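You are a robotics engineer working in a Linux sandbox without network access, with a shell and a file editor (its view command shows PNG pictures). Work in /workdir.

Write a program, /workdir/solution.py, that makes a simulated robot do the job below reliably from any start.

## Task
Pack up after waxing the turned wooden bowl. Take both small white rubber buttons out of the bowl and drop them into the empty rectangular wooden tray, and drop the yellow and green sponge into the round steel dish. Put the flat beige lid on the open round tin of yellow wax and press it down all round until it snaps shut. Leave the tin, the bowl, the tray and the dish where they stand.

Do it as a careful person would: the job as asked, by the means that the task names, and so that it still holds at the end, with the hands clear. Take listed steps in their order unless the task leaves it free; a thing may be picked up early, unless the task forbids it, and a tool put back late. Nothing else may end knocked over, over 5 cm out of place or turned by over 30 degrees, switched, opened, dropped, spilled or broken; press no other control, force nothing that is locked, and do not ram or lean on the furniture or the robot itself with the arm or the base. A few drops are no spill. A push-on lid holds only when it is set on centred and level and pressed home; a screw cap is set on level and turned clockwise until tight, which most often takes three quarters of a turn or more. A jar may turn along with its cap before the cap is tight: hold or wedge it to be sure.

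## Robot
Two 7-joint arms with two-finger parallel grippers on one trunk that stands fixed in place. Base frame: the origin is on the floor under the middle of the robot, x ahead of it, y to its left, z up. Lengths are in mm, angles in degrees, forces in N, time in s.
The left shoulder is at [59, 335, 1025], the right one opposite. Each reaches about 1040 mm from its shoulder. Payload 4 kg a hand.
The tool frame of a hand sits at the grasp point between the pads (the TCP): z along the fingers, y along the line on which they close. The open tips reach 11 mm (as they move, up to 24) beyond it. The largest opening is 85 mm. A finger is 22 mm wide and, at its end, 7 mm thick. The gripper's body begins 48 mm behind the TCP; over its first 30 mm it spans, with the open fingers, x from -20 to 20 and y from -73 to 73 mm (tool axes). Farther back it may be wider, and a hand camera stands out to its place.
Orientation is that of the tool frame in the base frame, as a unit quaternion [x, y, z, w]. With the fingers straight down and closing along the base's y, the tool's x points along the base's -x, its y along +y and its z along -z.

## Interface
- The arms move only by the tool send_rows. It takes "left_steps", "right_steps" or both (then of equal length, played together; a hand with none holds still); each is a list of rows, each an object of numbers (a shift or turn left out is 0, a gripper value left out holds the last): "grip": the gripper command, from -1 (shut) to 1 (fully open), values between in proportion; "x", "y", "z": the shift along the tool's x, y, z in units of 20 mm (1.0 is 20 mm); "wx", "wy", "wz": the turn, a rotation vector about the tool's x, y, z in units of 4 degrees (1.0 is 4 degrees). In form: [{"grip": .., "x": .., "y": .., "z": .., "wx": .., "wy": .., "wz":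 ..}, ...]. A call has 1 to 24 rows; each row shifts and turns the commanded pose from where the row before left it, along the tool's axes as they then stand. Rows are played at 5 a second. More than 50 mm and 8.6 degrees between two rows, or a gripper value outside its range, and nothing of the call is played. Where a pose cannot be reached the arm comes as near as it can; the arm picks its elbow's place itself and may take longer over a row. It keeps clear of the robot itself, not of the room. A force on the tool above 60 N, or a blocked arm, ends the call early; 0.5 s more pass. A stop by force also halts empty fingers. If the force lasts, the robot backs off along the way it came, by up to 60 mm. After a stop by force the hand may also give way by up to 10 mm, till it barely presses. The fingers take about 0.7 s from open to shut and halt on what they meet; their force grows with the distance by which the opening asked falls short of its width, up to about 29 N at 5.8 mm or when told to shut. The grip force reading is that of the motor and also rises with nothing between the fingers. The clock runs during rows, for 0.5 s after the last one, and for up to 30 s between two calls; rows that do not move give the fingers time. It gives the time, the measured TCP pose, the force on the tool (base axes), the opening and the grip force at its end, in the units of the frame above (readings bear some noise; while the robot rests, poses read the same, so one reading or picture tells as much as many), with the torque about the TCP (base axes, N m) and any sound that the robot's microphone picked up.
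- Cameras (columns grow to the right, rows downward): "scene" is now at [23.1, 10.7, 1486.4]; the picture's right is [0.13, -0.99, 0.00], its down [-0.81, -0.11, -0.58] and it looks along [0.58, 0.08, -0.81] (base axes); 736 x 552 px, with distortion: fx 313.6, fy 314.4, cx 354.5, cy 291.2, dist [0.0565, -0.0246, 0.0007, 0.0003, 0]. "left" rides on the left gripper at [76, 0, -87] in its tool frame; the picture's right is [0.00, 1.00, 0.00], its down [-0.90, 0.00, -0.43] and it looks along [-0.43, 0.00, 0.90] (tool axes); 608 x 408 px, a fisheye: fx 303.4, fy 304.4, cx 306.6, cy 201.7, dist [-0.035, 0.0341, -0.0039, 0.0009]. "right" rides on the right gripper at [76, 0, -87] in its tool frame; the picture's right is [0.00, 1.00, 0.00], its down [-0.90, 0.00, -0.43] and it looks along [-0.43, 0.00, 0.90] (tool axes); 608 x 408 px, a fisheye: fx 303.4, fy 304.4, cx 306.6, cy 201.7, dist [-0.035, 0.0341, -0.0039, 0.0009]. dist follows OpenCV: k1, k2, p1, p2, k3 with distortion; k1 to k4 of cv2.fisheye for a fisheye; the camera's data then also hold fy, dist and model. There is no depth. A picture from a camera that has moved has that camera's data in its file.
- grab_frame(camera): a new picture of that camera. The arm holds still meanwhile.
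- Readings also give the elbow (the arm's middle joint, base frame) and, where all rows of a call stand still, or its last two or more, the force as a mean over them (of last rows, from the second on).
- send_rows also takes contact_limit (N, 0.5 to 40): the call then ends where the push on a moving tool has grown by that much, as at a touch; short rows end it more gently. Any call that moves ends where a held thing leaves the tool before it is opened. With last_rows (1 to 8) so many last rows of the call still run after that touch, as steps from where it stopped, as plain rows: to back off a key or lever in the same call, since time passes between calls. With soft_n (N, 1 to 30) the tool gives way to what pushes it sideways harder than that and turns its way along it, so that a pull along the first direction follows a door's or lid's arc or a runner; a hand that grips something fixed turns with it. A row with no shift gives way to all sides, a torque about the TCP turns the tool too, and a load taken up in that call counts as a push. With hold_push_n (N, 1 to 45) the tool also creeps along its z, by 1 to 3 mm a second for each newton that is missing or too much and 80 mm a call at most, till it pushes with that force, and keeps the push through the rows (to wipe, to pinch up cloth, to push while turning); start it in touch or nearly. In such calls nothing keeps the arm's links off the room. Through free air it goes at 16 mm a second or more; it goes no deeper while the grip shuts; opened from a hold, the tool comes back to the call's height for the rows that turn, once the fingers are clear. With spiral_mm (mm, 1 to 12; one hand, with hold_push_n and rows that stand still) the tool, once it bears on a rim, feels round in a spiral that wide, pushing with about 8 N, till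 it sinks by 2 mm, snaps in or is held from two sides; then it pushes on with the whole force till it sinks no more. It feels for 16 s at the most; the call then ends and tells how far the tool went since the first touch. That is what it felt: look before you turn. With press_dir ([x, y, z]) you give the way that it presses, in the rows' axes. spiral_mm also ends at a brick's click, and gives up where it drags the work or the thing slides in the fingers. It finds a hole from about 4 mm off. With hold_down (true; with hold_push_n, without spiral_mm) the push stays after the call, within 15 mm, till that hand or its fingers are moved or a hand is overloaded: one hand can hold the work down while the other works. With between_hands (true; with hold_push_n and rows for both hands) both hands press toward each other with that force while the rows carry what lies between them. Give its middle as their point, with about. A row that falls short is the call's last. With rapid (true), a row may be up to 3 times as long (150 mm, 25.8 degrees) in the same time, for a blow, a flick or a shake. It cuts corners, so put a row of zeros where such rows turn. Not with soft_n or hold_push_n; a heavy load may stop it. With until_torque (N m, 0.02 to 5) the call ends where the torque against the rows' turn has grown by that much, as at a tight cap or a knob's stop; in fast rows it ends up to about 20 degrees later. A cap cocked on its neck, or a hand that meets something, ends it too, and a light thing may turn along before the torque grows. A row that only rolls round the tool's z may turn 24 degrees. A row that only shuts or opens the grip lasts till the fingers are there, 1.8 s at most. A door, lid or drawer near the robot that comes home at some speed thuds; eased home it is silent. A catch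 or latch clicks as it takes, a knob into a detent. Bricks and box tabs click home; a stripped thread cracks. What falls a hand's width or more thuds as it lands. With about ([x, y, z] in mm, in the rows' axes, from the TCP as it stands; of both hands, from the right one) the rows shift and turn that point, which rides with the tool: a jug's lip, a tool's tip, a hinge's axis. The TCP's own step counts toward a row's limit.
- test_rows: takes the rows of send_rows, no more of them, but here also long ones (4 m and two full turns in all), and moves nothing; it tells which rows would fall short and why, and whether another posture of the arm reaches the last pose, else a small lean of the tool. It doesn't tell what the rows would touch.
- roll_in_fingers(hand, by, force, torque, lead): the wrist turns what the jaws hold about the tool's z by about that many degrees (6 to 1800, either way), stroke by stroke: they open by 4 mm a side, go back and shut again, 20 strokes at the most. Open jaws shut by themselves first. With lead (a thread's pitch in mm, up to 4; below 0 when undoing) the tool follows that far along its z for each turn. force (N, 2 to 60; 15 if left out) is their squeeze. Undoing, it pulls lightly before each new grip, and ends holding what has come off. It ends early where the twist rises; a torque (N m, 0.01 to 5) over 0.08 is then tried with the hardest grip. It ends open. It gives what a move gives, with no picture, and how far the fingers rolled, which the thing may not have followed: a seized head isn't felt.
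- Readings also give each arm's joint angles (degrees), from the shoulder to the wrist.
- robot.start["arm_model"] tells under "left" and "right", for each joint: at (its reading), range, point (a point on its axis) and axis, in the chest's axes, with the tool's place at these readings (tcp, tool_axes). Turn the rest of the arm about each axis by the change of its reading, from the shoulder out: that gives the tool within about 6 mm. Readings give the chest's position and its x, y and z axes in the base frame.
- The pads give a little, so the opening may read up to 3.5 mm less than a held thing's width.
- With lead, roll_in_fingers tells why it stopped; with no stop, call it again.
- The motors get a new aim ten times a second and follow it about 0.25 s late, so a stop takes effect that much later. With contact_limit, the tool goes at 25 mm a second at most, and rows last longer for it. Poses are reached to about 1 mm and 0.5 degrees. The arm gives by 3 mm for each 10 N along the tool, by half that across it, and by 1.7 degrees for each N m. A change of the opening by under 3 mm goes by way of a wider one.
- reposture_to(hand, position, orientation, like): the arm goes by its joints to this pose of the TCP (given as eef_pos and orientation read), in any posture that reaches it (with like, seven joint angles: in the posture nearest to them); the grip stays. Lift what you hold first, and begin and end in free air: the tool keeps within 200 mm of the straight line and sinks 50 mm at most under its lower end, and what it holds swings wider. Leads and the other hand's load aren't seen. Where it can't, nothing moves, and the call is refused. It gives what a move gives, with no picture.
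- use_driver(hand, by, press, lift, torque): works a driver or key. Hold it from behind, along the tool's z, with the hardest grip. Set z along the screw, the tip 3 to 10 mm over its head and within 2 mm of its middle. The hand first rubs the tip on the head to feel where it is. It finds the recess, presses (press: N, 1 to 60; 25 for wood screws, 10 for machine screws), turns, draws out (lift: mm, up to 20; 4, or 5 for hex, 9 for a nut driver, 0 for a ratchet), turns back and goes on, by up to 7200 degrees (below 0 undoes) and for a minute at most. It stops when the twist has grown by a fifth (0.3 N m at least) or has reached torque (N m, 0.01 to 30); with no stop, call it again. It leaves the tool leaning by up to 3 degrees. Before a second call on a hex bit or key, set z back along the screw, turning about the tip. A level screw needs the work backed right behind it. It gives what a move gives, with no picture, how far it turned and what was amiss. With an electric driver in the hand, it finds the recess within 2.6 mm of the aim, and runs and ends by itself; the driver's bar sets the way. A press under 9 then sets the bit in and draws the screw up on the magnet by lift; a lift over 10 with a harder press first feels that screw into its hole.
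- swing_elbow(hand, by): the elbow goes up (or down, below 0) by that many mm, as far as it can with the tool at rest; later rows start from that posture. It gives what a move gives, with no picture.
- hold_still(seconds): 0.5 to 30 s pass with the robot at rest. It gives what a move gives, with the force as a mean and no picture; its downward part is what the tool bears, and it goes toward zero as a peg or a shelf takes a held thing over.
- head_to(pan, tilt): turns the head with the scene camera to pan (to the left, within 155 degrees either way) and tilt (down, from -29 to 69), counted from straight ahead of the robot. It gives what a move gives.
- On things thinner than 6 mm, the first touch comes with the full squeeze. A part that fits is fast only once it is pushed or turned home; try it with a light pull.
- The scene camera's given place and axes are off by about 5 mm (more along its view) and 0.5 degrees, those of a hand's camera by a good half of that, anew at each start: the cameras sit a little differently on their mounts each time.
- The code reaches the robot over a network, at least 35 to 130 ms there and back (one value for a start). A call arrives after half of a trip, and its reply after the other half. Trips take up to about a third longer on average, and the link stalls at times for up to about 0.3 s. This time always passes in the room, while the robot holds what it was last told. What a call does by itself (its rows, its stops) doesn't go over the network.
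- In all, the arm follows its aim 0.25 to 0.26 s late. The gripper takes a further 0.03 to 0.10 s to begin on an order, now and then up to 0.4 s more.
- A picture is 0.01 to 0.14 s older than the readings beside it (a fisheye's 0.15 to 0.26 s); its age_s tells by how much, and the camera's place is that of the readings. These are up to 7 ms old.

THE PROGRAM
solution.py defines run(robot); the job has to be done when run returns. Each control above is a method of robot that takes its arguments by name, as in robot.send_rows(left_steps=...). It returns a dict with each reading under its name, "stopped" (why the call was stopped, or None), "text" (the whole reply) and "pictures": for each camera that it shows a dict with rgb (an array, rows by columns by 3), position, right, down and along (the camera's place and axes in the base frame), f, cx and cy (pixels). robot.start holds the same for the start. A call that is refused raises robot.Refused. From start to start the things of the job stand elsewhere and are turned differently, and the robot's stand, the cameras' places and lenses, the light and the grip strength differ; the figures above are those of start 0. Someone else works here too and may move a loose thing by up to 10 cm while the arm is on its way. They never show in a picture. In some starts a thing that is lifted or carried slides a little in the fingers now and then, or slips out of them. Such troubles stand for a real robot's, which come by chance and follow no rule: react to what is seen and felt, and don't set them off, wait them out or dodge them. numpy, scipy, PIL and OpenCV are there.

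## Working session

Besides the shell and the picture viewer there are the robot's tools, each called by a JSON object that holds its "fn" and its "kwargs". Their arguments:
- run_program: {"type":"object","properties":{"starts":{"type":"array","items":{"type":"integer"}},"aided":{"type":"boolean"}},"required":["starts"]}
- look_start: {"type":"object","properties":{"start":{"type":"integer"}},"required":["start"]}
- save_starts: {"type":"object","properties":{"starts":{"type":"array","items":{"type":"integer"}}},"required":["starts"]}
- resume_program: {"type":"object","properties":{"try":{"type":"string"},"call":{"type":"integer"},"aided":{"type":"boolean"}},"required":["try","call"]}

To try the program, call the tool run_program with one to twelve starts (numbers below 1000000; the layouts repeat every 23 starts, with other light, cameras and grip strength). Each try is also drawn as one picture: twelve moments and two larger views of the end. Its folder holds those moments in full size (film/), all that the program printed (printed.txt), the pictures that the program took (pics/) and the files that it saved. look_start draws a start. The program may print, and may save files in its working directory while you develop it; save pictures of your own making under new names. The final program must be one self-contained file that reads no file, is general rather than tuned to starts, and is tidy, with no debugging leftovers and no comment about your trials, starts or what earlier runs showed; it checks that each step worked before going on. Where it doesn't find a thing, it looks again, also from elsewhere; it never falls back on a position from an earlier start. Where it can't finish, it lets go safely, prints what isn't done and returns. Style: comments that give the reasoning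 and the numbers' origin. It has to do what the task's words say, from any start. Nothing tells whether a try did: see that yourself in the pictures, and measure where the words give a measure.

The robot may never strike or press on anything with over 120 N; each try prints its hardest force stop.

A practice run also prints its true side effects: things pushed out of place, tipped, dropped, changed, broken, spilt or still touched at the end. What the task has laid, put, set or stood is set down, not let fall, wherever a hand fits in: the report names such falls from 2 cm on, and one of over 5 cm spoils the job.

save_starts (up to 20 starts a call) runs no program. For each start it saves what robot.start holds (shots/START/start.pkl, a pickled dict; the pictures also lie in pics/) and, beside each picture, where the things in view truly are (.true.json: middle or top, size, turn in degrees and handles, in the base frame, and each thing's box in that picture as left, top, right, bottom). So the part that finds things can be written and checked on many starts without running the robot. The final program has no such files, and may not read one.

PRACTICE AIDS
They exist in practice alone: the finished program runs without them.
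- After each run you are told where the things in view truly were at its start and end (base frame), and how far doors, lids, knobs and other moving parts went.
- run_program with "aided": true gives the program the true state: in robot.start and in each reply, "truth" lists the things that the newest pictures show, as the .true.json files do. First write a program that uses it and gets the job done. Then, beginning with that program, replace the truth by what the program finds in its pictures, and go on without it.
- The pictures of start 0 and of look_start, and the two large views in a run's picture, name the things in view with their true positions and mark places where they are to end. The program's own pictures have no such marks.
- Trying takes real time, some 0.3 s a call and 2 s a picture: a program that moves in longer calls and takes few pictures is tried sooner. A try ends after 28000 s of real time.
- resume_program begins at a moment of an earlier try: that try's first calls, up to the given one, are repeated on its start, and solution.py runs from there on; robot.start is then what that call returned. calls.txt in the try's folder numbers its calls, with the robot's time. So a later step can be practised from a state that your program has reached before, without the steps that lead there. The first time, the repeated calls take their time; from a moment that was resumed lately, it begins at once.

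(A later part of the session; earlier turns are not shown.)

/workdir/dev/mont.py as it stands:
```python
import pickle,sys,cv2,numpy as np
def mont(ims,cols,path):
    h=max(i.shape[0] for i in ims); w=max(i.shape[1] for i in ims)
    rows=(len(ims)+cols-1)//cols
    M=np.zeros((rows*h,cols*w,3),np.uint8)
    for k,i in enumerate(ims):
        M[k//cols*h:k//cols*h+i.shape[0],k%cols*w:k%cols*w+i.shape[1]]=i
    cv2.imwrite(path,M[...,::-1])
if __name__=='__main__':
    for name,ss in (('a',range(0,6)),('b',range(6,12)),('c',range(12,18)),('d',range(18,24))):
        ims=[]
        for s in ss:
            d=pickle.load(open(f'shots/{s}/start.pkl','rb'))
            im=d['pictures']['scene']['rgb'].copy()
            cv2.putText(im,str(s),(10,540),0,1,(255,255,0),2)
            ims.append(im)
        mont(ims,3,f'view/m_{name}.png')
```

```bash
cd /workdir; cat src/c_motion.py src/d_plan.py src/e_bench.py
```

```text
# ================================ Moving ================================

def row_between(position, axes, next_position, next_axes):
    """The row that takes a tool from one pose to the next, in units of 20 mm and 4 degrees."""
    shift = axes.T @ (next_position - position) / 20.0
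    twist = Rotation.from_matrix(axes.T @ next_axes).as_rotvec(degrees=True) / 4.0
    return dict(zip(("x", "y", "z", "wx", "wy", "wz"), map(float, [*shift, *twist])))


def look_pose(hand, target, distance, spin=0.0, lean=12.0, aim=8.0):
    """A pose whose camera has the target `aim` degrees above the picture's middle, clear of the
    fingers, or with aim=None straight below it. The hand leans out as far as its reach needs."""
    front = bearing(target - SHOULDER[hand])
    for tilt in np.arange(lean, 66.0, 3.0):
        axes = attitude(front + spin, tilt * heading(front))
        sight = -UP if aim is None else axes @ turn([0, aim - CAMERA_PITCH, 0]) @ UP
        position = target - distance * sight - axes @ CAMERA_AT
        if reach_to_spare(hand, position, axes) > 0:
            break
    return position, axes


def overhead(hand, position, axes, z):
    """The pose at height z over this one, drawn back toward the shoulder where the arm is too
    short for it. On the way it may stretch 10 mm further than it would for a grasp."""
    point = at_height(position, z)
    while reach_to_spare(hand, point, axes) < -10:
        point -= 2.0 * heading(bearing(point - SHOULDER[hand]))
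    return point, axes


class Arms:
    """Straight moves of one hand or both, each starting from the pose last read."""

    def __init__(self, robot):
        self.robot = robot
        self.now = robot.start
        self.heard = set()
        self.parked = set()

    def note(self, reply):
        self.now = reply
        for line in reply["text"].splitlines():
            if line.startswith("heard"):
                self.heard.update(re.findall(r"\w+", line))

    def pose(self, hand):
        return (np.array(self.now[hand + "_eef_pos"], float),
                Rotation.from_quat(self.now[hand + "_orientation"]).as_matrix())

    def force(self, hand):
        return np.array(self.now[hand + "_wrist_force"], float)

    def opening(self, hand):
        return self.now[hand + "_grip_width"]

    def rest(self):
        """Lets the arms come to rest, so that a picture and the readings agree."""
        self.note(self.robot.hold_still(seconds=0.5))

    def send(self, rows, **options):
        """Plays each hand's rows, 24 to a call. False if something ended them early."""
        for first in range(0, len(next(iter(rows.values()))), 24):
            batch = {hand + "_steps": steps[first:first + 24] for hand, steps in rows.items()}
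            self.note(self.robot.send_rows(**batch, **options))
            if self.now["stopped"]:
                return False
        return True

    def grip(self, hand, opening):
        self.send({hand: [{"grip": float(np.clip(2 * opening / FULL_OPENING - 1, -1, 1))}]})

    def path(self, hand, position, axes):
        """The way to a pose as a function of 0 to 1, with its length and its turn. The last joint
        is at zero when the camera faces away from the shoulder, so the hand always turns through
        that side and never runs into the joint's limit."""
        start, start_axes = self.pose(hand)
        (spin0, lean0), (spin1, lean1) = spin_and_lean(start_axes), spin_and_lean(axes)
        wound = self.now[hand + "_joint angles"][6] * (1 if hand == "right" else -1)
        front0, front1 = bearing(start - SHOULDER[hand]), bearing(position - SHOULDER[hand])
        spin0 = front0 + wound + wrap(spin0 - front0 - wound)
        spin1 = front1 + wrap(spin1 - front1)

        def pose_at(t):
            return start + t * (position - start), attitude(spin0 + t * (spin1 - spin0), lean0 + t * (lean1 - lean0))

        return pose_at, np.linalg.norm(position - start), abs(spin1 - spin0) + np.linalg.norm(lean1 - lean0)

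    def move(self, goals, step=40.0, **options):
        """Takes hands to their poses in rows of `step` mm and 8 degrees at most."""
        paths = {hand: self.path(hand, *goal) for hand, goal in goals.items()}
        count = int(np.ceil(max(max(length / step, angle / 8.0, 1) for _, length, angle in paths.values())))
        rows = {}
        for hand, (pose_at, _, _) in paths.items():
            poses = [pose_at(k / count) for k in range(count + 1)]
            rows[hand] = [row_between(*a, *b) for a, b in zip(poses, poses[1:])]
        return self.send(rows, **options)

    def go(self, goals, step=40.0, within=8.0):
        """A move through free air that has to arrive; it is repeated to get within so many mm."""
        for _ in range(3):
            if not self.move(goals, step):
                raise Trouble(f"a move ended early: {self.now['stopped']}")
            miss = max(np.linalg.norm(self.pose(hand)[0] - goal[0]) for hand, goal in goals.items())
            if miss <= within:
                return
        if miss > 8.0:
            raise Trouble("a pose is out of reach")

    def rise(self, hand, z=TRAVEL_Z, step=20.0):
        position, axes = self.pose(hand)
        if position[2] < z - 10:
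            self.go({hand: overhead(hand, position, axes, z)}, step)

    def swing(self, hand, position, axes):
        """A long move by the joints, which ends with the elbow straight up. In straight rows past
        the shoulder the arm may twist itself up to its joints' limits."""
        side, front = 1 if hand == "right" else -1, bearing(position - WRIST_TO_TCP * axes[:, 2] - SHOULDER[hand])
        spin, lean = spin_and_lean(axes)
        like = [side * front, 35.0, 0.0, 75.0, 0.0, 70.0 - lean @ heading(front), side * wrap(spin - front)]
        self.note(self.robot.reposture_to(hand=hand, position=position.tolist(), like=[float(q) for q in like],
                                          orientation=Rotation.from_matrix(axes).as_quat().tolist()))
        if self.now["stopped"]:
            raise Trouble(f"a move ended early: {self.now['stopped']}")

    def travel(self, hand, position, axes, within=8.0):
        """Up, across and down."""
        self.rise(hand)
        if hand in self.parked:
            self.parked.remove(hand)
            self.swing(hand, *overhead(hand, position, axes, max(position[2], SWING_Z)))
        elif abs(self.now[hand + "_joint angles"][2]) > 45:     # the elbow sinks sideways over many moves
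            self.note(self.robot.swing_elbow(hand=hand, by=150.0))
            log("elbow", hand, self.now[hand + "_joint angles"])
        if position[2] < TRAVEL_Z - 10:
            self.go({hand: overhead(hand, position, axes, TRAVEL_Z)})
        self.go({hand: (position, axes)}, within=within)

    def lower(self, hand, position, axes, limit=2.0):
        """Moves slowly toward a pose. True if the hand or its load met something on the way."""
        return not self.move({hand: (position, axes)}, step=4.0, contact_limit=limit)

    def park(self, *hands):
        """Beside the trunk, short of the bench, where the head camera sees past the arms."""
        for hand in hands:
            if hand not in self.parked:
                side = np.sign(SHOULDER[hand][1])
                self.rise(hand, SWING_Z, 30.0)
                self.swing(hand, np.array([330.0, 620.0 * side, 1130.0]), attitude(20.0 * side))
                self.parked.add(hand)


# ================================ Choosing poses ================================

def hand_points(opening):
    """Points on the outside of a hand, in tool axes: closely set on the fingers, which thicken
    toward their links, and loosely on the body, the wrist and the camera."""
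    points = []
    for back in (0, 6, 12, 18, 26, 34, 44):
        thickness = FINGER_END + 0.6 * max(0, back - 14)
        across = np.linspace(-1, 1, 5) * (FINGER_HALF_WIDTH + 3 * (back > 20))
        points += [(x, side * y, tip_reach(opening) - back)
                   for x in across for y in (opening / 2, opening / 2 + thickness) for side in (-1, 1)]
    points += [(x, y, z) for x in (-20, 20) for y in np.linspace(-73, 73, 7) for z in (-48, -78)]
    points += [(*(45 * heading(angle))[:2], z) for angle in range(0, 360, 30) for z in (-85, -120, -170, -230)]
    points += [CAMERA_AT + (x, y, z) for x in (-20, 20) for y in (-22, 22) for z in (-25, 10)]
    return np.array(points, float)


# Obstacles are functions that give the distance of points from them. Each reaches down to the
# bench, so a pose that is clear of them can also be reached straight from above.

def column(centre, radius, top):
    return lambda p: np.maximum(np.linalg.norm(p[..., :2] - centre[:2], axis=-1) - radius, p[..., 2] - top)


def outside_of(points, spot, size):
    """How far points lie outside a level rectangle; below zero within it."""
    along, across = (abs((points - spot.at) @ heading(spot.yaw + angle)) for angle in (0, 90))
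    return np.maximum(along - size[0] / 2, across - size[1] / 2)


def small_thing(spot):
    if spot.size[0] == spot.size[1]:
        return column(spot.at, spot.size[0] / 2, spot.at[2])
    return lambda p: np.maximum(outside_of(p, spot, spot.size), p[..., 2] - spot.at[2])


def basin(spot, radius, inside):
    def distance(p):
        r = np.linalg.norm(p[..., :2] - spot.at[:2], axis=-1)
        from_wall = np.interp(p[..., 2], inside[1], inside[0], right=np.inf) - r
        return np.maximum(r - radius, np.minimum(p[..., 2] - np.interp(r, *inside), from_wall))
    return distance


def tray_walls(spot):
    def distance(p):
        outside = outside_of(p, spot, TRAY_SIZE)
        hollow = np.minimum(-outside - TRAY_WALL, p[..., 2] - TRAY_FLOOR_Z)
        return np.maximum.reduce([outside, hollow, p[..., 2] - TRAY_RIM_Z])
    return distance


def clearance(obstacles, positions, axes, opening):
    """The least distance from a hand to the obstacles, for one pose or for a stack of them."""
    points = positions[..., None, :] + hand_points(opening) @ np.swapaxes(axes, -1, -2)
    return np.min([obstacle(points).min(-1) for obstacle in obstacles], axis=0)


def attitudes(hand, point):
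    """A stack of ways to hold the hand over a point, and what speaks against each. A lean about
    the closing line leaves the pads upright and costs little; a lean along it costs more."""
    front = bearing(point - SHOULDER[hand])
    choices = [(spin, pitch, roll) for spin in range(-100, 101, 10) for pitch in range(-40, 51, 5)
               for roll in (-24, -16, -8, 0, 8, 16, 24)]
    spin, pitch, roll = np.array(choices, float).T
    upright = np.stack([heading(front + spin), heading(front + spin - 90), -UP + 0 * heading(spin)], -1)
    axes = upright @ Rotation.from_euler("XY", np.column_stack([roll, pitch]), degrees=True).as_matrix()
    return axes, 0.005 * abs(spin) + 0.03 * abs(pitch) + 0.12 * abs(roll)


def plan_grasp(hand, thing, obstacles):
    """The grasp from above that leaves the most room round the fingers, up to 6 mm, and is
    otherwise the most upright and the deepest. Gives score, position, axes and opening."""
    all_axes, all_costs = attitudes(hand, thing.at)
    closing = np.degrees(np.arctan2(all_axes[:, 1, 1], all_axes[:, 0, 1]))
    length, width, height = thing.size
    sides = [(width, 0 * closing)] if length == width else [
        (width, abs(wrap(closing - thing.yaw - 90, 180))), (length, abs(wrap(closing - thing.yaw, 180)))]
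    best = (-np.inf,)
    for span, askew in sides:
        for raised in (4.0, 8.0, 12.0):
            if raised > height - 11:
                continue
            # The pads meet the thing 8 mm behind their tips; their lowest corner stays `raised`
            # over the thing's foot.
            positions = thing.at - (tip_reach(span) - 8) * all_axes[:, :, 2]
            tips = hand_points(span)[:20]
            positions[:, 2] = thing.at[2] - height + raised - (all_axes[:, 2] @ tips.T).min(1)
            usable = (askew <= 12) & (reach_to_spare(hand, positions, all_axes) > 3)
            if not usable.any():
                continue
            positions, axes = positions[usable], all_axes[usable]
            costs = all_costs[usable] + 0.1 * askew[usable] + 0.15 * raised
            shut = clearance(obstacles, positions, axes, span)
            for gap in (4.0, 6.0, 9.0):
                room = np.minimum(shut, clearance(obstacles + [small_thing(thing)], positions, axes, span + 2 * gap))
                scores = np.minimum(room, 6.0) - costs + 0.1 * gap
                k = scores.argmax()
                if scores[k] > best[0]:
                    best = scores[k], room[k], positions[k], axes[k], span + 2 * gap
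    if len(best) == 1:
        raise Trouble("it lies out of reach")
    return best[0], *best[2:]


def plan_release(hand, foot, hold, obstacles):
    """The pose that stands a held thing on the point `foot`, tilted as little as reach and room
    allow."""
    axes, costs = attitudes(hand, foot)
    positions = foot - axes @ hold.foot
    usable = reach_to_spare(hand, positions, axes) > 3
    if not usable.any():
        raise Trouble("its place is out of reach")
    positions, axes, costs = positions[usable], axes[usable], costs[usable]
    tilt = np.degrees(np.arccos(np.clip(axes[:, 2] @ hold.up, -1, 1)))
    room = np.minimum(clearance(obstacles, positions + 4 * UP, axes, hold.opening), 6.0)
    k = (room - 0.3 * tilt - 0.2 * costs).argmax()
    return positions[k], axes[k]


# ================================ Keeping track of the bench ================================

class Bench:
    """Where the large things were last seen, and the ways of looking for them."""

    def __init__(self, arms):
        self.arms = arms
        self.things = {}
        self.mounts = {}
        self.greys = {}
        self.lid_height_error = 0.0

    def look(self, camera):
        self.arms.rest()
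        picture = self.arms.robot.grab_frame(camera=camera)["pictures"][camera]
        view = View(picture, self.mounts.get(camera, np.zeros(6)), self.greys.get(camera))
        self.greys[camera] = view.grey
        return view

    def look_at(self, hand, target, distance, **manner):
        self.arms.travel(hand, *look_pose(hand, target, distance, **manner))
        return self.look(hand)

    def survey(self, names):
        """Looks over the bench with the head, turning it until all these things are seen."""
        missing = list(names)
        for pan, tilt in ((4, 45), (28, 48), (-22, 48), (0, 33), (0, 58)):
            self.arms.robot.head_to(pan=pan, tilt=tilt)
            view = self.look("scene")
            seen = {name: FINDERS[name](view) for name in missing}
            self.things.update({name: spot for name, spot in seen.items() if spot})
            missing = [name for name in missing if not seen[name]]
            if not missing:
                break

    def locate(self, name, hand, distance=250.0, aim=8.0):
        """Measures a thing from right above. If it is not where it was, the hand looks from higher
        up and then the head looks. Gives the view that showed it."""
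        for attempt in range(3):
            if name in self.things:
                for extra in (0.0, 0.0, 140.0, 0.0):
                    expected = self.things[name].at
                    view = self.look_at(hand, expected, distance + extra, aim=aim, spin=25.0 * attempt)
                    spot = FINDERS[name](view, expected)
                    if spot:
                        self.things[name] = spot
                        if not extra and apart(spot.at, expected) < 35:
                            return view
            self.arms.rise(hand, TRAVEL_Z + 150, 40.0)
            self.survey([name])
        raise Trouble(f"the {name} is not to be seen")

    def calibrate(self, hand):
        """Finds a hand camera's true mounting from five views of the wax, and the tin with it.
        Turns show the sideways error, the slanted and the far view the error in depth."""
        for _ in range(3):
            view = self.locate("tin", hand, 260.0)
            views, centres = [], []
            for manner in (None, (200.0, -80.0, 12.0), (190.0, 0.0, 52.0), (180.0, 0.0, 12.0), (200.0, 80.0, 12.0)):
                if manner:
                    view = self.look_at(hand, self.things["tin"].at, manner[0], spin=manner[1], lean=manner[2])
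                spot = find_tin(view, self.things["tin"].at) or self.things["tin"]
                centre = fit_disc(view, spot.at, WAX_DISC)
                if centre is None:
                    break
                views.append(view)
                centres.append(centre)
            else:
                mount, centre, disagreement = fit_mount(views, centres)
                if disagreement < 0.4:      # more than that, and the tin has moved between the views
                    log("mount", hand, mount, centre, disagreement, T("tin of"))
                    self.mounts[hand], self.things["tin"] = mount, Spot(centre)
                    blank = find_blank(views[0], centre)
                    self.things["blank"] = blank or Spot(centre)
                    return
        raise Trouble("the tin cannot be measured")

    def measure_tin(self):
        """With the right camera, which will also centre the lid, so that its errors cancel."""
        view = self.locate("tin", "right", 170.0)
        centre = fit_disc(view, self.things["tin"].at, WAX_DISC)
        log("tin", self.things["tin"].at, centre, T("tin of"))
        if centre is not None:
            self.things["tin"] = Spot(centre)

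    def measure_lid(self, view, guess):
        """Blur and glare make the lid look up to 3 mm too low; the error found on the bench is
        taken off."""
        seen = fit_lid(view, guess + self.lid_height_error * UP)
        return seen and (seen[0] - self.lid_height_error * UP, seen[1])

    def obstacles(self):
        shapes = {"bowl": lambda spot: basin(spot, BOWL_RADIUS, BOWL_INSIDE),
                  "dish": lambda spot: basin(spot, DISH_RADIUS, DISH_INSIDE),
                  "tray": tray_walls,
                  "blank": lambda spot: column(spot.at, BLANK_RADIUS, BLANK_TOP_Z),
                  "tin": lambda spot: column(spot.at, LID_RADIUS, TIN_TOP_Z)}
        return [shape(self.things[name]) for name, shape in shapes.items() if name in self.things]

    def holds(self, name, point):
        """Whether a point lies within the bowl, the dish or the tray."""
        spot = self.things[name]
        if name == "tray":
            return outside_of(point, spot, TRAY_SIZE) < -TRAY_WALL / 2
        return apart(point, spot.at) < {"bowl": BOWL_RADIUS, "dish": DISH_RADIUS}[name] - 8

    def floor_under(self, point):
        for name, inside in (("bowl", BOWL_INSIDE), ("dish", DISH_INSIDE)):
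            if name in self.things and self.holds(name, point):
                return float(np.interp(apart(point, self.things[name].at), *inside))
        if "tray" in self.things and self.holds("tray", point):
            return TRAY_FLOOR_Z
        if "blank" in self.things and apart(point, self.things["blank"].at) < BLANK_RADIUS:
            return BLANK_TOP_Z
        return BENCH_Z
```

```bash
cd /workdir; cat src/f_small.py src/g_lid.py src/z_run.py; cat dev/spy.py
```

```text
# ================================ The buttons and the sponge ================================

FLOORS = {"bowl": BOWL_INSIDE[1][0], "dish": DISH_INSIDE[1][0], "tray": TRAY_FLOOR_Z}
SMALL_FINDERS = {"button": find_buttons, "sponge": find_sponge}
EMPTY_GRIP = 2.0        # the sponge is squeezed to about 4 mm; less than this is nothing
APPROACH = 62.0         # the bowl's depth and a margin: so far above its goal a hand slows down


def contents(bench, view, kind, container):
    found = SMALL_FINDERS[kind](view, bench.things[container].at, FLOORS[container])
    return [thing for thing in found if bench.holds(container, thing.at)]


def look_into(bench, hand, container):
    """Looks straight down into a container, and gives the small things in it by kind."""
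    bench.arms.rise(hand)
    bench.arms.grip(hand, FULL_OPENING)
    bench.locate(container, hand)
    view = bench.look_at(hand, at_height(bench.things[container].at, FLOORS[container] + 25), 190.0, aim=None)
    return {kind: contents(bench, view, kind, container) for kind in SMALL_FINDERS}


def look_for_stray(bench, hand, kind, container, lost_at):
    """Searches the bench for a fallen thing, in a ring of views round the place where it was lost
    (a button rolls 10 cm and more). Each find is confirmed from right above."""
    def strays(view, near, span):
        found = SMALL_FINDERS[kind](view, near, bench.floor_under(near) if span < 100 else BENCH_Z, span)
        return sorted((thing for thing in found if not bench.holds(container, thing.at)),
                      key=lambda thing: apart(thing.at, near))

    for shift in [np.zeros(3), *(190.0 * heading(np.arange(0.0, 360.0, 60.0)))]:
        middle = at_height(lost_at + shift, BENCH_Z)
        middle[0] = np.clip(middle[0], WORK_AREA[0] + 100, 800.0)       # short of the tall tools at the back
        if apart(middle, SHOULDER[hand]) > 860:
            continue
        for candidate in strays(bench.look_at(hand, middle, 330.0, aim=None), middle, 170.0):
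            if apart(candidate.at, SHOULDER[hand]) < 900:
                confirmed = strays(bench.look_at(hand, candidate.at, 200.0, aim=None), candidate.at, 60.0)
                if confirmed:
                    return confirmed[:1]
    return []


@dataclass
class Hold:
    """A thing in the fingers: the opening that frees it, its foot and its upright in tool axes,
    and the pose in which it was taken."""
    opening: float
    foot: np.ndarray
    up: np.ndarray
    taken_at: tuple


def pick_up(bench, hand, choices, neighbours):
    """Takes the easiest of these things."""
    arms = bench.arms
    plans = []
    for thing in choices:
        obstacles = bench.obstacles() + [small_thing(other) for other in neighbours if other is not thing]
        plans.append((*plan_grasp(hand, thing, obstacles), thing))
    _, position, axes, opening, thing = max(plans, key=lambda plan: plan[0])
    log("plan", _, position, spin_and_lean(axes), opening, thing.at, thing.size, T("gripping"), T("sponge"))
    arms.grip(hand, opening)
    arms.travel(hand, position + APPROACH * UP, axes, within=1.5)
    arms.lower(hand, position, axes)
    log("at", arms.pose(hand)[0] - position, arms.force(hand))
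    if arms.pose(hand)[0][2] > position[2] + thing.size[2] / 2:
        raise Trouble("the fingers met something on the way down")
    arms.grip(hand, 0.0)
    log("gripped", arms.opening(hand), arms.force(hand))
    if arms.opening(hand) < EMPTY_GRIP:
        arms.grip(hand, opening)
        raise Trouble("the fingers closed on nothing")
    position, axes = arms.pose(hand)
    return Hold(opening, axes.T @ (thing.at - thing.size[2] * UP - position), axes.T @ UP, (position, axes))


def set_down(bench, hand, kind, container, hold):
    """Lowers the held thing until it touches the container's floor, and only then lets go."""
    arms = bench.arms
    touched_early = None
    for _ in range(3):
        view = bench.locate(container, hand, aim=14.0)
        if arms.opening(hand) < EMPTY_GRIP:
            raise Trouble("it slipped out")
        spot = bench.things[container]
        foot = at_height(spot.at, FLOORS[container])
        if container == "tray":     # one button to each half, so that they do not meet
            there = contents(bench, view, kind, container)
            foot = max((foot + along * heading(spot.yaw) for along in (-30.0, 30.0)),
                       key=lambda point: min([apart(point, other.at) for other in there], default=0.0))
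        position, axes = plan_release(hand, foot, hold, bench.obstacles())
        arms.travel(hand, position + APPROACH * UP, axes, within=3.0)
        arms.lower(hand, position - 10 * UP, axes)
        log("set", arms.pose(hand)[0] - position, spin_and_lean(axes), arms.opening(hand))
        # An early touch is the rim of a container that was moved, or else the thing has slid
        # down in the fingers: a second look tells which.
        if arms.pose(hand)[0][2] < position[2] + 13 or touched_early is not None and apart(touched_early, foot) < 6:
            arms.grip(hand, hold.opening)
            return
        touched_early = foot
    raise Trouble(f"the floor of the {container} cannot be reached")


def put_back(arms, hand, hold):
    """Sets a thing that could not be placed down where it came from, if it is still held."""
    arms.rest()
    if arms.opening(hand) >= EMPTY_GRIP:
        position, axes = hold.taken_at
        arms.travel(hand, position + APPROACH * UP, axes, within=3.0)
        arms.lower(hand, position, axes)
        arms.grip(hand, hold.opening)


def put_away(bench, hand, kind, count, container):
    """Moves things of one kind until the hand camera sees all of them in their container."""
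    arms = bench.arms
    moved, places = 0, []       # places: where a missing thing may lie, the likeliest last
    for _ in range(count + 6):
        try:
            seen = look_into(bench, hand, "bowl")
            choices = seen[kind]
            if not choices:
                if len(look_into(bench, hand, container)[kind]) >= count:
                    return
                places = places or [bench.things[container].at, bench.things["bowl"].at]
                choices = look_for_stray(bench, hand, kind, container, places.pop())
            if not choices:
                continue
            hold = pick_up(bench, hand, choices, seen["button"] + seen["sponge"])
            try:
                set_down(bench, hand, kind, container, hold)
            except Trouble:
                places.append(arms.pose(hand)[0])
                put_back(arms, hand, hold)
                raise
            moved += 1
            set_at = arms.pose(hand)[0]
            there = look_into(bench, hand, container)[kind]
            log("there", [(t.at, t.size[2]) for t in there], T("gripping"), T("sponge"))
            if min(moved, len(there)) >= count:
                return
            if len(there) < moved:
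                places.append(set_at)
        except Trouble as trouble:
            print(f"Trying again with the {kind}: {trouble}.")
    raise Trouble(f"not every {kind} was seen there")


# ================================ The lid ================================

# The lid is 94 mm wide and a gripper opens to 85, so it is held at three points of its side: by
# the edges of the right hand's two parted pads, and across from them by one left fingertip. The
# left hand leans far over, as the two hands would not fit side by side.
NEST_OPENING, PROP_OPENING, PROP_LEAN = 50.0, 14.0, 46.0
NEST_DEPTH = FINGER_HALF_WIDTH + np.sqrt(LID_RADIUS ** 2 - (NEST_OPENING / 2) ** 2)    # TCP to lid's axis
HOLD_SPAN = NEST_DEPTH - FINGER_HALF_WIDTH + LID_RADIUS     # from the pads' edges to the left fingertip
TIP_LIFT = 1.0          # the fingertips stay this far above the lid's underside
LID_SQUEEZE = 8.0


def lid_hold(foot, line, gap=0.0):
    """Both hands' poses round a lid whose underside has its middle at `foot`. `line` is the
    bearing from the right hand to the left one."""
    out, lean = heading(line), np.radians(PROP_LEAN)
    nest = foot - (NEST_DEPTH + gap) * out + (tip_reach(NEST_OPENING) + TIP_LIFT) * UP
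    axes = attitude(line + 90, -PROP_LEAN * out)
    edge = foot + (LID_RADIUS + gap) * out + (TIP_LIFT + FINGER_END * np.sin(lean)) * UP
    prop = edge - tip_reach(PROP_OPENING) * axes[:, 2] - PROP_OPENING / 2 * (np.cos(lean) * out - np.sin(lean) * UP)
    return {"left": (prop, axes), "right": (nest, attitude(line))}


def choose_line(foot, obstacles, liked):
    """The bearing for the hold that both arms reach and that keeps both hands clear."""
    def merit(line):
        poses = lid_hold(foot, line, 8.0)
        room = min(clearance(obstacles, *poses[hand], opening)
                   for hand, opening in zip(HANDS, (PROP_OPENING, NEST_OPENING)))
        spare = min(reach_to_spare(hand, *poses[hand]) for hand in HANDS)
        return min(room, 12.0) + min(spare, 10.0) - 0.05 * abs(line - liked)
    return max(np.arange(70.0, 161.0, 5.0), key=merit)


def shift_rows(arms, hand, shift, count, spin=0.0):
    axes = arms.pose(hand)[1]
    poses = [(t * shift, turn(t * spin * UP) @ axes) for t in np.linspace(0, 1, count + 1)]
    return [row_between(*a, *b) for a, b in zip(poses, poses[1:])]


def shift_hands(arms, left, right, count=3):
    """Small steps from the poses last commanded, which keep up the squeeze on the lid."""
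    arms.send({hand: shift_rows(arms, hand, shift, count) for hand, shift in zip(HANDS, (left, right))})


def held_line(arms):
    return bearing(arms.pose("right")[1][:, 0])


def held_foot(arms):
    """The middle of the held lid's underside, as the right hand's pose tells it."""
    position, axes = arms.pose("right")
    return position + axes @ (NEST_DEPTH, 0.0, tip_reach(NEST_OPENING) + TIP_LIFT)


def carry(arms, foot, spin=0.0, rows=1):
    """Takes the lid to a place, and turns it, while the hands keep pressing toward each other."""
    shift = foot - held_foot(arms)
    count = int(np.ceil(max(rows, np.linalg.norm(shift) / 10.0, abs(spin) / 2.0)))
    position, axes = arms.pose("right")
    if not arms.send({hand: shift_rows(arms, hand, shift, count, spin) for hand in HANDS}, between_hands=True,
                     hold_push_n=LID_SQUEEZE, about=(axes.T @ (held_foot(arms) - position)).tolist()):
        raise Trouble(f"the carry ended early: {arms.now['stopped']}")
    if np.linalg.norm(held_foot(arms) - foot) > 10:
        raise Trouble("the arms do not reach that far together")


def see_held_lid(bench):
    return bench.measure_lid(bench.look("right"), held_foot(bench.arms) + LID_HEIGHT * UP)


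def level_lid(bench):
    """Checks that the lid is held, and takes out the slant that creeps in as it is carried.
    Gives the middle of its top."""
    arms = bench.arms
    for _ in range(3):
        seen = see_held_lid(bench)
        if seen is None:
            raise Trouble("the lid is not between the hands")
        top, uphill = seen
        sag = -HOLD_SPAN * uphill @ heading(held_line(arms))
        log("  held", top, np.degrees(uphill[:2]), "sag", float(sag), T("wax tin lid"), np.round(arms.now["left_joint angles"]), np.round(arms.now["right_joint angles"]))
        if abs(sag) < 2.0:
            break
        shift_hands(arms, np.clip(sag, -8, 8) * UP, 0 * UP)
    return top


def take_lid(bench, liked, lying=None):
    """Takes the lid between the hands, from the bench or, given the middle of its top and its
    slant as `lying`, from the tin."""
    arms = bench.arms
    if not lying:
        bench.locate("lid", "right")
    top, uphill = lying or (bench.things["lid"].at, 0 * UP)
    foot = top - LID_HEIGHT * UP
    line = choose_line(foot, bench.obstacles(), liked)
    for hand, opening in (("right", NEST_OPENING), ("left", PROP_OPENING)):
        arms.grip(hand, opening)
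        arms.travel(hand, *lid_hold(foot + 50 * UP, line, 7.0)[hand])
    if not lying:
        view = bench.look("right")
        spot = find_lid(view, foot)
        top = spot and fit_disc(view, spot.at, LID_DISC)
        log("line", line, "lid", foot, top, T("wax tin lid"))
        if top is None or apart(top, foot) > 12:
            raise Trouble("the lid has moved")
        foot = at_height(top, BENCH_Z)
    arms.go(lid_hold(foot + 16 * UP, line, 6.0), step=15.0, within=1.5)
    poses = lid_hold(foot, line, 1.5)
    for hand, (position, axes) in lid_hold(foot, line, 6.0).items():
        # The lid's side is only 10 mm high, so on the bench each hand feels for its own height.
        poses[hand][0][2] += uphill @ (position - foot) * 0.75
        if arms.lower(hand, at_height(position, poses[hand][0][2] - (0.0 if lying else 5.0)), axes):
            if arms.pose(hand)[0][2] > poses[hand][0][2] + 3:
                raise Trouble("something lies beside the lid")
            poses[hand][0][2] = arms.pose(hand)[0][2] + TIP_LIFT
        log(hand, "touch", arms.pose(hand)[0] - position)
    arms.go(poses, step=3.0, within=1.0)
    seen = None if lying else see_held_lid(bench)
    if seen:
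        bench.lid_height_error += seen[0][2] - BENCH_Z - LID_HEIGHT
        log("bias", bench.lid_height_error, np.degrees(seen[1]))
    carry(arms, held_foot(arms), rows=10)
    carry(arms, held_foot(arms) + 12 * UP, rows=4)
    level_lid(bench)


def bring_lid(bench):
    """Carries the lid over the tin. The left camera sees the wax past it from 80 mm up, or else
    from a step aside, and tells if the tin has been moved."""
    arms = bench.arms
    carry(arms, at_height(held_foot(arms), TIN_TOP_Z + 80))
    aside = 0.0
    for _ in range(5):
        level_lid(bench)
        tin = bench.things["tin"].at
        line = choose_line(tin, bench.obstacles(), 105.0)
        carry(arms, at_height(tin, TIN_TOP_Z + 80) - aside * heading(line), line - held_line(arms))
        view = bench.look("left")
        spot = find_tin(view, tin)
        seen = spot and fit_disc(view, spot.at, WAX_DISC)
        log("wax", tin, spot and spot.at, seen, T("tin of"))
        if seen is not None and apart(seen, tin) > 3.5:     # the two arms disagree by up to 2 mm
            bench.things["tin"] = Spot(seen)
        elif seen is not None and not aside:
            return
        aside = 90.0 if seen is None else 0.0
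    raise Trouble("the tin is not under the lid")


def lay_lid(bench):
    """Centres the lid just over the tin by sight, and lowers it onto the neck."""
    arms = bench.arms
    aim = at_height(bench.things["tin"].at, TIN_TOP_Z + LID_HEIGHT + 3)
    level_lid(bench)
    carry(arms, aim - (LID_HEIGHT - 4) * UP)
    for _ in range(5):
        miss = aim - level_lid(bench)
        if apart(miss, 0 * UP) < 0.5 and abs(miss[2]) < 1.5:
            break
        shift_hands(arms, miss, miss, 2 + int(np.linalg.norm(miss) / 5))
    down = (LID_ON_Z + 1 - aim[2]) * UP
    shift_hands(arms, down, down, 4)


def let_go_of_lid(bench, home):
    """Parts the hands and takes the left one away. A lid that is still held in the air is first
    taken back to `home`, where it was picked up."""
    arms = bench.arms
    if home is not None and see_held_lid(bench):
        foot, line = home
        if apart(held_foot(arms), foot) > 10:
            carry(arms, at_height(held_foot(arms), TIN_TOP_Z + 40))
            carry(arms, at_height(foot, TIN_TOP_Z + 40), line - held_line(arms))
        carry(arms, foot + 2 * UP)
    out = heading(held_line(arms))
    shift_hands(arms, 12 * out, -12 * out, 4)
    shift_hands(arms, 40 * UP + 20 * out, 40 * UP)
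    arms.park("left")


def inspect_lid(bench):
    """The middle of the top and the slant of a lid that lies on the tin, or None. The camera is
    40 mm off the lid's axis: enough to show the slant, too little to show the lid's side."""
    arms = bench.arms
    arms.grip("right", 0.0)
    axes = attitude(bearing(bench.things["tin"].at - SHOULDER["right"]))
    near = at_height(bench.things["tin"].at, LID_ON_Z)
    for _ in range(2):
        arms.travel("right", near - axes @ (45.0, 25.0, tip_reach(0) + 17), axes)
        view = bench.look("right")
        spot = find_lid(view, near, on_tin=True)
        if not spot or apart(spot.at, near) < 10:
            break
        near = spot.at
    seen = spot and bench.measure_lid(view, spot.at + 2 * UP)
    log("inspect", spot and spot.at, seen and (seen[0], np.degrees(seen[1][:2])), T("tin"))
    # The open wax is smaller than the lid, so it seems to lie some 8 mm lower.
    return seen if seen and seen[0][2] > TIN_TOP_Z - 1 else None


def is_seated(lying):
    """A lid that is caught on the rim stands at least 2 mm higher, and mostly slants by 5 degrees."""
    top, uphill = lying
    return top[2] < LID_ON_Z + 2.5 and np.linalg.norm(uphill) < np.radians(2.5)


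def nudge_lid(arms, top, uphill):
    """A lid that misses the neck by a millimetre tips, with its low side hooked over the rim.
    Pushed from that side it drops on, and only then takes the tin along by a little. It tips
    further the more it is off: a millimetre of push for each degree is enough."""
    way, push = heading(bearing(uphill)), np.clip(np.degrees(np.linalg.norm(uphill)), 5.0, 10.0)
    front = bearing(top - SHOULDER["right"])
    axes = attitude(front + wrap(bearing(way) - front, 180))
    touch = at_height(top, TIN_TOP_Z - 4 + tip_reach(0)) - (LID_RADIUS + FINGER_HALF_WIDTH) * way
    arms.go({"right": (touch - 6 * way + 24 * UP, axes)}, step=20.0, within=2.0)
    if not arms.lower("right", touch - 6 * way, axes):
        arms.go({"right": (touch + push * way, axes)}, step=2.0)
        arms.go({"right": (touch - 4 * way, axes)}, step=4.0)
    arms.go({"right": (touch - 4 * way + 24 * UP, axes)}, step=12.0)


def seat_lid(bench):
    """Nudges the lid until it lies flat on the neck. Gives how it lies then, or None if it is
    not on the tin."""
    lying = inspect_lid(bench)
    for _ in range(4):
        if not lying or is_seated(lying) or np.linalg.norm(lying[1]) < np.radians(2.5):
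            break
        nudge_lid(bench.arms, *lying)
        lying = inspect_lid(bench)
    return lying


def press_lid(arms, top, force):
    """Presses with the shut fingers at six places round the lid, across and across as one does
    up a wheel, and then in its middle. 30 mm out, the fingers stay over the tin's foot."""
    axes = attitude(bearing(top - SHOULDER["right"]))
    for offset in [*(30.0 * heading(np.array([0.0, 180.0, 60.0, 240.0, 120.0, 300.0]))), 0 * UP]:
        over = top + offset + (tip_reach(0) + 12) * UP
        arms.go({"right": (over, axes)}, step=20.0)
        arms.send({"right": [{"z": 0.2}] * 2 + [{"z": 0.0}] * 10}, hold_push_n=force)
        log("  press", arms.pose("right")[0] - (0, 0, 23.8), arms.force("right"), arms.heard)
        # The arm has given by some 10 mm, and would drag the tin if it moved on too soon.
        arms.go({"right": (over, axes)}, step=4.0, within=3.0)


def close_tin(bench):
    """Puts the lid on, and presses until it has been heard to snap and is seen to lie flat."""
    arms = bench.arms
    arms.park("left")
    lying = None
    for liked in (125.0, 105.0, 145.0, 90.0, 125.0):     # each try takes the lid from another side
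        if not lying:
            bench.measure_tin()
        home = None
        try:
            take_lid(bench, liked, lying)
            home = held_foot(arms) - 12 * UP, held_line(arms)
            bring_lid(bench)
            arms.heard.clear()
            lay_lid(bench)
            home = None
        except Trouble as trouble:
            print(f"Trying again with the lid: {trouble}.")
        let_go_of_lid(bench, home)
        lying = seat_lid(bench)
        for force in (18.0, 35.0):      # it snaps at about 8 N
            if lying and is_seated(lying):
                press_lid(arms, lying[0], force)
                lying = inspect_lid(bench)
                if lying and is_seated(lying) and "snap" in arms.heard:
                    return
        if lying and is_seated(lying):
            raise Trouble("the lid lies flat on the tin, but no snap was heard")
    raise Trouble("the lid is not on the tin")


# ================================ The job ================================

def look_over_bench(bench):
    bench.arms.park(*HANDS)
    bench.survey(FINDERS)


def clear_buttons(bench):
    bench.arms.park("right")
    bench.calibrate("left")
    put_away(bench, "left", "button", 2, "tray")


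def clear_sponge(bench):
    bench.arms.park("left")
    bench.calibrate("right")
    put_away(bench, "right", "sponge", 1, "dish")


def run(robot):
    arms = Arms(robot)
    bench = Bench(arms)
    steps = (("look over the bench", look_over_bench), ("put both buttons into the tray", clear_buttons),
             ("put the sponge into the dish", clear_sponge), ("close the tin", close_tin),
             ("take the hands away", lambda bench: arms.park(*HANDS)))
    for name, step in steps:
        try:
            step(bench)
        except (Trouble, robot.Refused) as trouble:
            print(f"Not done: {name} ({trouble}).")


# ---- dev only ----
import pickle as _pk
np.set_printoptions(precision=1, suppress=True, linewidth=220)
_S = {"clock": 0.0}
import builtins as _b, io as _io
def log(*a):
    o = _io.StringIO(); _b.print(f"[{_S['clock']:.0f}#{_S.get('calls', 0)}]", *[round(float(x), 2) if isinstance(x, float) else x for x in a], file=o)
    open("log.txt", "a").write(o.getvalue().replace("array", "").replace(".0,", ",").replace(".0]", "]"))
def print(*a): log("PRINT", *a); _b.print(*a)
def T(name):
    return [(t["centre"], t.get("tilt")) for t in _S.get("truth", []) if name in t["name"]]
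class _Spy:
    def __init__(s, r):
        s.r = r; s.start = r.start; s.Refused = r.Refused; s.T = {}; s.n = 0; s.last = r.start; s.calls = 0; s.see(r.start)
    def see(s, rep):
        if rep.get("clock") is not None: _S["clock"] = rep["clock"]; s.last = rep
        if rep.get("stopped") and "as much as was asked" not in rep["stopped"]: log("STOP", s.calls, rep["stopped"][:200])
        for l in rep["text"].split("\n"):
            if l.startswith("heard") or "out of reach" in l: log("NOTE", s.calls, l[:200])
        if rep.get("truth"): _S["truth"] = rep["truth"]
        for t in rep.get("truth") or []:
            k = t["name"]
            if k in ("tin of beeswax polish", "wax tin lid", "button tray", "waxing sponge", "steel parts dish", "turned cherry bowl", "cherry bowl blank"):
                c = np.array(t["centre"])
                if k in s.T and np.linalg.norm(s.T[k][0] - c) > 4 and max(s.T[k][0][2], c[2]) - min(s.T[k][0][2], c[2]) < 2.5:
                    log("MOVED", k, s.T[k][0], "->", c, "since", s.T[k][1], "hands", [int(np.linalg.norm(np.array(s.last[h + "_eef_pos"]) - s.T[k][0])) for h in HANDS])
                if rep.get("pictures"): s.T[k] = (c, _S["clock"])
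    def __getattr__(s, name):
        def call(**kw):
            rep = getattr(s.r, name)(**kw); s.calls += 1; _S["calls"] = s.calls
            if name != "grab_frame": rep = dict(rep); rep["truth"] = None
            s.see(rep)
            if name == "grab_frame" and rep.get("truth"):
                cam = kw["camera"]; pic = dict(rep["pictures"][cam]); pic["truth"] = rep["truth"]; pic["cam"] = cam
                pic["now"] = {k: v for k, v in s.last.items() if k not in ("pictures", "truth")}
                _pk.dump(pic, open(f"snap_{s.calls:03d}_{cam}.pkl", "wb"))
            return rep
        return call
_run = run
def run(robot): _run(_Spy(robot))
```

```bash
cd /workdir; ls runs/025_start11 | head -100; grep -n -E "wax|held|PRINT|tin" runs/025_start11/log.txt | cut -c1-260 | head -60; cat dev/ld.py; cat dev/sub.py
```

```text
calls.txt
film
film.png
log.txt
pics
printed.txt
snap_005_scene.pkl
snap_009_left.pkl
snap_012_left.pkl
snap_016_left.pkl
snap_020_left.pkl
snap_023_left.pkl
snap_027_left.pkl
snap_031_left.pkl
snap_043_left.pkl
snap_052_left.pkl
snap_056_left.pkl
snap_061_left.pkl
snap_065_left.pkl
snap_076_left.pkl
snap_085_left.pkl
snap_089_left.pkl
snap_095_right.pkl
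snap_098_right.pkl
snap_102_right.pkl
snap_106_right.pkl
snap_109_right.pkl
snap_113_right.pkl
snap_117_right.pkl
snap_128_right.pkl
snap_137_right.pkl
snap_141_right.pkl
snap_145_right.pkl
snap_148_right.pkl
snap_157_right.pkl
snap_166_right.pkl
snap_170_right.pkl
snap_173_right.pkl
snap_176_right.pkl
snap_179_right.pkl
snap_182_left.pkl
snap_184_right.pkl
snap_187_left.pkl
snap_189_right.pkl
snap_192_right.pkl
snap_195_left.pkl
snap_197_right.pkl
snap_200_left.pkl
snap_202_right.pkl
snap_205_right.pkl
snap_208_left.pkl
snap_210_right.pkl
snap_223_right.pkl
snap_227_right.pkl
snap_230_right.pkl
snap_239_right.pkl
snap_245_right.pkl
snap_249_right.pkl
snap_252_right.pkl
snap_255_right.pkl
snap_258_left.pkl
snap_260_right.pkl
snap_263_left.pkl
snap_265_right.pkl
snap_268_right.pkl
snap_271_left.pkl
snap_273_right.pkl
snap_276_right.pkl
snap_279_left.pkl
snap_281_right.pkl
snap_284_right.pkl
snap_287_left.pkl
snap_289_right.pkl
snap_302_right.pkl
snap_306_right.pkl
snap_309_right.pkl
snap_318_right.pkl
snap_326_right.pkl
snap_330_right.pkl
snap_333_right.pkl
snap_336_right.pkl
snap_339_right.pkl
snap_342_left.pkl
snap_344_right.pkl
snap_347_left.pkl
snap_349_right.pkl
snap_352_right.pkl
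snap_355_left.pkl
snap_357_right.pkl
snap_360_right.pkl
snap_363_left.pkl
snap_365_right.pkl
snap_368_right.pkl
snap_371_left.pkl
snap_373_right.pkl
snap_386_right.pkl
snap_390_right.pkl
snap_393_right.pkl
snap_402_right.pkl
snap_411_right.pkl
18:[226#145] tin [ 611.9 -138.5  939. ] [ 612.3 -138.5  939. ] [([611, -138, 927], 0)]
23:[263#170]   held [ 581.4 -341.6  870.6] [ 2.8 -4. ] sag 7.37 [([580, -342, 866], 4)] [49. 50. -4. 77. -4.  7. 98.] [-24.  45. -35.  78.  28.  65. 110.]
24:[265#173]   held [ 582.  -342.6  874.4] [-1.2  1.3] sag -2.65 [([581, -342, 870], 2)] [49. 50. -3. 77. -4.  8. 98.] [-24.  45. -35.  78.  28.  65. 110.]
25:[268#176]   held [ 581.8 -342.1  872.9] [ 0.2 -0.6] sag 0.97 [([580, -342, 868], 1)] [49. 50. -3. 77. -4.  8. 98.] [-24.  45. -35.  78.  28.  65. 110.]
26:[273#179]   held [ 582.  -342.5 1028. ] [-0.1 -0.2] sag 0.16 [([580, -342, 1023], 0)] [49. 40. -3. 66. -2. 28. 95.] [-23.  38. -38.  60.  23.  88. 115.]
27:[279#182] MOVED wax tin lid [ 580. -342. 1023.] -> [ 612. -140. 1024.] since 273.2 hands [259, 161]
28:[279#182] wax [ 612.3 -138.5  939. ] None None [([611, -138, 927], 0)]
29:[281#184]   held [ 614.  -140.3 1029.4] [-0.1 -1.3] sag 1.87 [([612, -140, 1024], 2)] [ -1.  40. -43.  78.  -9.  38. 143.] [  3.  43. -31.  49.  22.  93.  79.]
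30:[285#187] MOVED wax tin lid [ 612. -140. 1024.] -> [ 636. -225. 1023.] since 280.8 hands [37, 139]
31:[285#187] wax [ 612.3 -138.5  939. ] [ 612.3 -136.5  939. ] [ 611.6 -137.3  939. ] [([611, -138, 927], 0)]
32:[286#189]   held [ 637.5 -225.6 1028.2] [-0.9  1.5] sag -2.61 [([636, -225, 1023], 1)] [ 13.  45. -37.  64.  -5.  40. 134.] [ -6.  44. -31.  47.  22.  93.  89.]
33:[288#192]   held [ 637.3 -225.3 1027.3] [-0.1  0.3] sag -0.46 [([636, -225, 1022], 1)] [ 13.  45. -37.  64.  -5.  40. 135.] [ -6.  44. -31.  47.  21.  93.  89.]
34:[292#195] MOVED wax tin lid [ 636. -225. 1022.] -> [ 613. -140. 1023.] since 288.5 hands [146, 42]
35:[292#195] wax [ 612.3 -138.5  939. ] None None [([611, -138, 927], 0)]
36:[294#197]   held [ 614.1 -140.9 1027.7] [ 0.  -0.6] sag 0.82 [([613, -140, 1023], 1)] [ -1.  40. -44.  78.  -8.  37. 142.] [  2.  42. -30.  50.  21.  92.  80.]
37:[298#200] MOVED wax tin lid [ 613. -140. 1023.] -> [ 636. -225. 1024.] since 293.6 hands [38, 138]
38:[298#200] wax [ 612.3 -138.5  939. ] [ 612.3 -136.5  939. ] [ 611.5 -137.2  939. ] [([611, -138, 927], 0)]
39:[299#202]   held [ 637.3 -225.7 1029.2] [-1.   1.6] sag -2.74 [([636, -225, 1024], 2)] [ 12.  46. -38.  64.  -3.  40. 134.] [ -6.  44. -30.  47.  21.  93.  89.]
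40:[302#205]   held [ 637.4 -225.5 1028.2] [-0.6  0.2] sag -0.5 [([636, -225, 1023], 1)] [ 12.  46. -38.  64.  -3.  40. 134.] [ -6.  44. -30.  47.  21.  93.  89.]
41:[306#208] MOVED wax tin lid [ 636. -225. 1023.] -> [ 614. -141. 1023.] since 301.5 hands [145, 42]
42:[306#208] wax [ 612.3 -138.5  939. ] None None [([611, -138, 927], 0)]
43:[306#208] PRINT Trying again with the lid: the tin is not under the lid.
45:[338#227] tin [ 612.3 -138.5  939. ] [ 612.3 -138.6  939. ] [([611, -138, 927], 0)]
50:[371#249]   held [ 583.1 -342.7  871.4] [ 1.5 -2.7] sag 4.67 [([582, -342, 866], 4)] [ 41.  52. -13.  76.   0.   9. 104.] [-20.  44. -27.  78.  22.  64. 110.]
51:[373#252]   held [ 583.2 -342.7  873.4] [-0.3 -0.1] sag -0.01 [([582, -342, 868], 0)] [ 41.  51. -13.  75.   0.  10. 104.] [-20.  44. -27.  78.  22.  64. 110.]
52:[379#255]   held [ 583.1 -343.  1028.6] [-0.8  0.9] sag -1.71 [([582, -343, 1024], 1)] [ 42.  42. -14.  64.   2.  31. 101.] [-20.  37. -30.  60.  18.  87. 114.]
53:[385#258] MOVED wax tin lid [ 582. -343. 1024.] -> [ 612. -140. 1023.] since 378.6 hands [260, 162]
54:[385#258] wax [ 612.3 -138.6  939. ] None None [([611, -138, 927], 0)]
55:[386#260]   held [ 613.7 -140.4 1028.4] [ 0.6 -1. ] sag 1.76 [([612, -140, 1023], 2)] [ -2.  41. -46.  77.  -5.  38. 140.] [  4.  42. -25.  50.  17.  91.  81.]
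56:[390#263] MOVED wax tin lid [ 612. -140. 1023.] -> [ 636. -226. 1023.] since 386.4 hands [39, 139]
57:[390#263] wax [ 612.3 -138.6  939. ] [ 610.3 -136.6  939. ] [ 611.3 -137.2  939. ] [([611, -138, 927], 0)]
58:[392#265]   held [ 637.4 -226.2 1027.8] [-0.8  1.3] sag -2.19 [([636, -226, 1023], 1)] [ 12.  47. -40.  63.  -1.  41. 133.] [ -4.  44. -25.  46.  17.  93.  91.]
59:[395#268]   held [ 637.3 -225.8 1026.7] [-0.5 -0.3] sag 0.19 [([636, -226, 1022], 1)] [ 11.  47. -40.  63.  -1.  41. 133.] [ -4.  44. -25.  46.  17.  93.  91.]
60:[399#271] MOVED wax tin lid [ 636. -226. 1022.] -> [ 613. -140. 1023.] since 394.6 hands [147, 43]
61:[399#271] wax [ 612.3 -138.6  939. ] None None [([611, -138, 927], 0)]
62:[400#273]   held [ 614.5 -140.2 1027.5] [ 0.5 -2.1] sag 3.21 [([613, -140, 1023], 3)] [ -2.  42. -47.  77.  -4.  38. 139.] [  5.  42. -25.  49.  17.  92.  82.]
63:[402#276]   held [ 614.8 -140.5 1028.9] [-0.2  0.2] sag -0.43 [([613, -140, 1024], 0)] [ -2.  41. -47.  77.  -4.  38. 139.] [  5.  42. -25.  49.  17.  92.  82.]
64:[406#279] MOVED wax tin lid [ 613. -140. 1024.] -> [ 635. -225. 1024.] since 402.5 hands [39, 138]
65:[406#279] wax [ 612.3 -138.6  939. ] [ 610.3 -136.6  939. ] [ 611.3 -137.3  939. ] [([611, -138, 927], 0)]
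66:[408#281]   held [ 637.1 -225.9 1029. ] [-1.3  2.9] sag -4.75 [([635, -225, 1024], 3)] [ 11.  47. -42.  63.   0.  41. 132.] [ -4.  44. -24.  46.  17.  93.  91.]
67:[410#284]   held [ 637. -226. 1027.] [-0.3  0.1] sag -0.33 [([635, -226, 1022], 0)] [ 11.  47. -42.  63.   0.  41. 132.] [ -3.  44. -24.  46.  17.  93.  91.]
68:[414#287] MOVED wax tin lid [ 635. -226. 1022.] -> [ 613. -140. 1023.] since 410.4 hands [147, 43]
69:[414#287] wax [ 612.3 -138.6  939. ] None None [([611, -138, 927], 0)]
70:[414#287] PRINT Trying again with the lid: the tin is not under the lid.
72:[447#306] tin [ 612.3 -138.6  939. ] [ 612.1 -138.5  939. ] [([611, -138, 927], 0)]
77:[482#330]   held [ 584.7 -343.1  871.6] [ 2.5 -1.4] sag 4.24 [([584, -343, 867], 3)] [70. 53. 20. 73. 16. 15. 47.] [-19.  46. -28.  74.  22.  65. 133.]
78:[485#333]   held [ 585.2 -343.   873.9] [-0.4  0.4] sag -0.9 [([584, -343, 869], 0)] [70. 53. 20. 73. 16. 15. 47.] [-19.  46. -28.  74.  22.  65. 133.]
79:[490#336]   held [ 585.1 -342.5 1028.6] [-1.5  1.2] sag -2.97 [([583, -342, 1024], 2)] [65. 43. 12. 61. 16. 36. 56.] [-18.  39. -30.  56.  19.  88. 137.]
80:[493#339]   held [ 585.1 -342.8 1027.7] [-0.   0.4] sag -0.44 [([584, -343, 1023], 0)] [65. 43. 12. 61. 16. 36. 56.] [-18.  39. -30.  56.  19.  88. 137.]
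81:[499#342] MOVED wax tin lid [ 584. -343. 1023.] -> [ 611. -142. 1024.] since 492.7 hands [258, 159]
82:[499#342] wax [ 612.1 -138.5  939. ] None None [([611, -138, 927], 0)]
83:[500#344]   held [ 612.2 -141.9 1029.8] [ 0.5 -1.1] sag 1.75 [([611, -142, 1024], 2)] [ -4.  43. -54.  77.   5.  38. 132.] [  6.  41. -21.  50.  14.  91.  82.]
84:[504#347] MOVED wax tin lid [ 611. -142. 1024.] -> [ 635. -225. 1024.] since 500.2 hands [37, 137]
85:[504#347] wax [ 612.1 -138.5  939. ] [ 612.1 -136.5  939. ] [ 611.3 -137.3  939. ] [([611, -138, 927], 0)]
86:[506#349]   held [ 636.8 -225.9 1029.3] [-1.5  1.7] sag -3.03 [([635, -225, 1024], 2)] [  9.  48. -48.  63.   9.  41. 126.] [ -2.  43. -21.  47.  15.  92.  93.]
87:[508#352]   held [ 636.6 -225.5 1026.9] [ 0.7 -0.2] sag 0.57 [([635, -225, 1022], 1)] [  9.  49. -48.  64.   9.  40. 126.] [ -2.  43. -21.  47.  15.  92.  93.]
88:[512#355] MOVED wax tin lid [ 635. -225. 1022.] -> [ 614. -140. 1023.] since 508.2 hands [146, 42]
89:[512#355] wax [ 612.1 -138.5  939. ] None None [([611, -138, 927], 0)]
90:[514#357]   held [ 615.1 -140.3 1028.1] [ 1.3 -1.2] sag 2.29 [([614, -140, 1023], 2)] [ -5.  44. -54.  77.   6.  38. 132.] [  6.  42. -21.  48.  15.  92.  82.]
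91:[516#360]   held [ 615.  -140.  1028.6] [ 1.  -0.6] sag 1.28 [([614, -140, 1023], 1)] [ -5.  44. -54.  77.   6.  38. 132.] [  6.  42. -21.  49.  15.  92.  82.]
import pickle,glob,sys
sys.path.insert(0,'/workdir/dev')
from mont import mont
def load(pat): return [(f,pickle.load(open(f,'rb'))) for f in sorted(glob.glob('/workdir/runs/'+pat))]
def tr(pic,name): return [t for t in pic['truth'] if name in t['name']]
def sub(f,*pairs):
    s=open(f).read()
    for a,b in zip(pairs[::2],pairs[1::2]):
        assert a in s,(f,a)
        s=s.replace(a,b,1)
    open(f,'w').write(s)
def cut(f,a,b,new):
    s=open(f).read(); i=s.index(a); j=s.index(b,i) if b else len(s)
    open(f,'w').write(s[:i]+new+s[j:])
```

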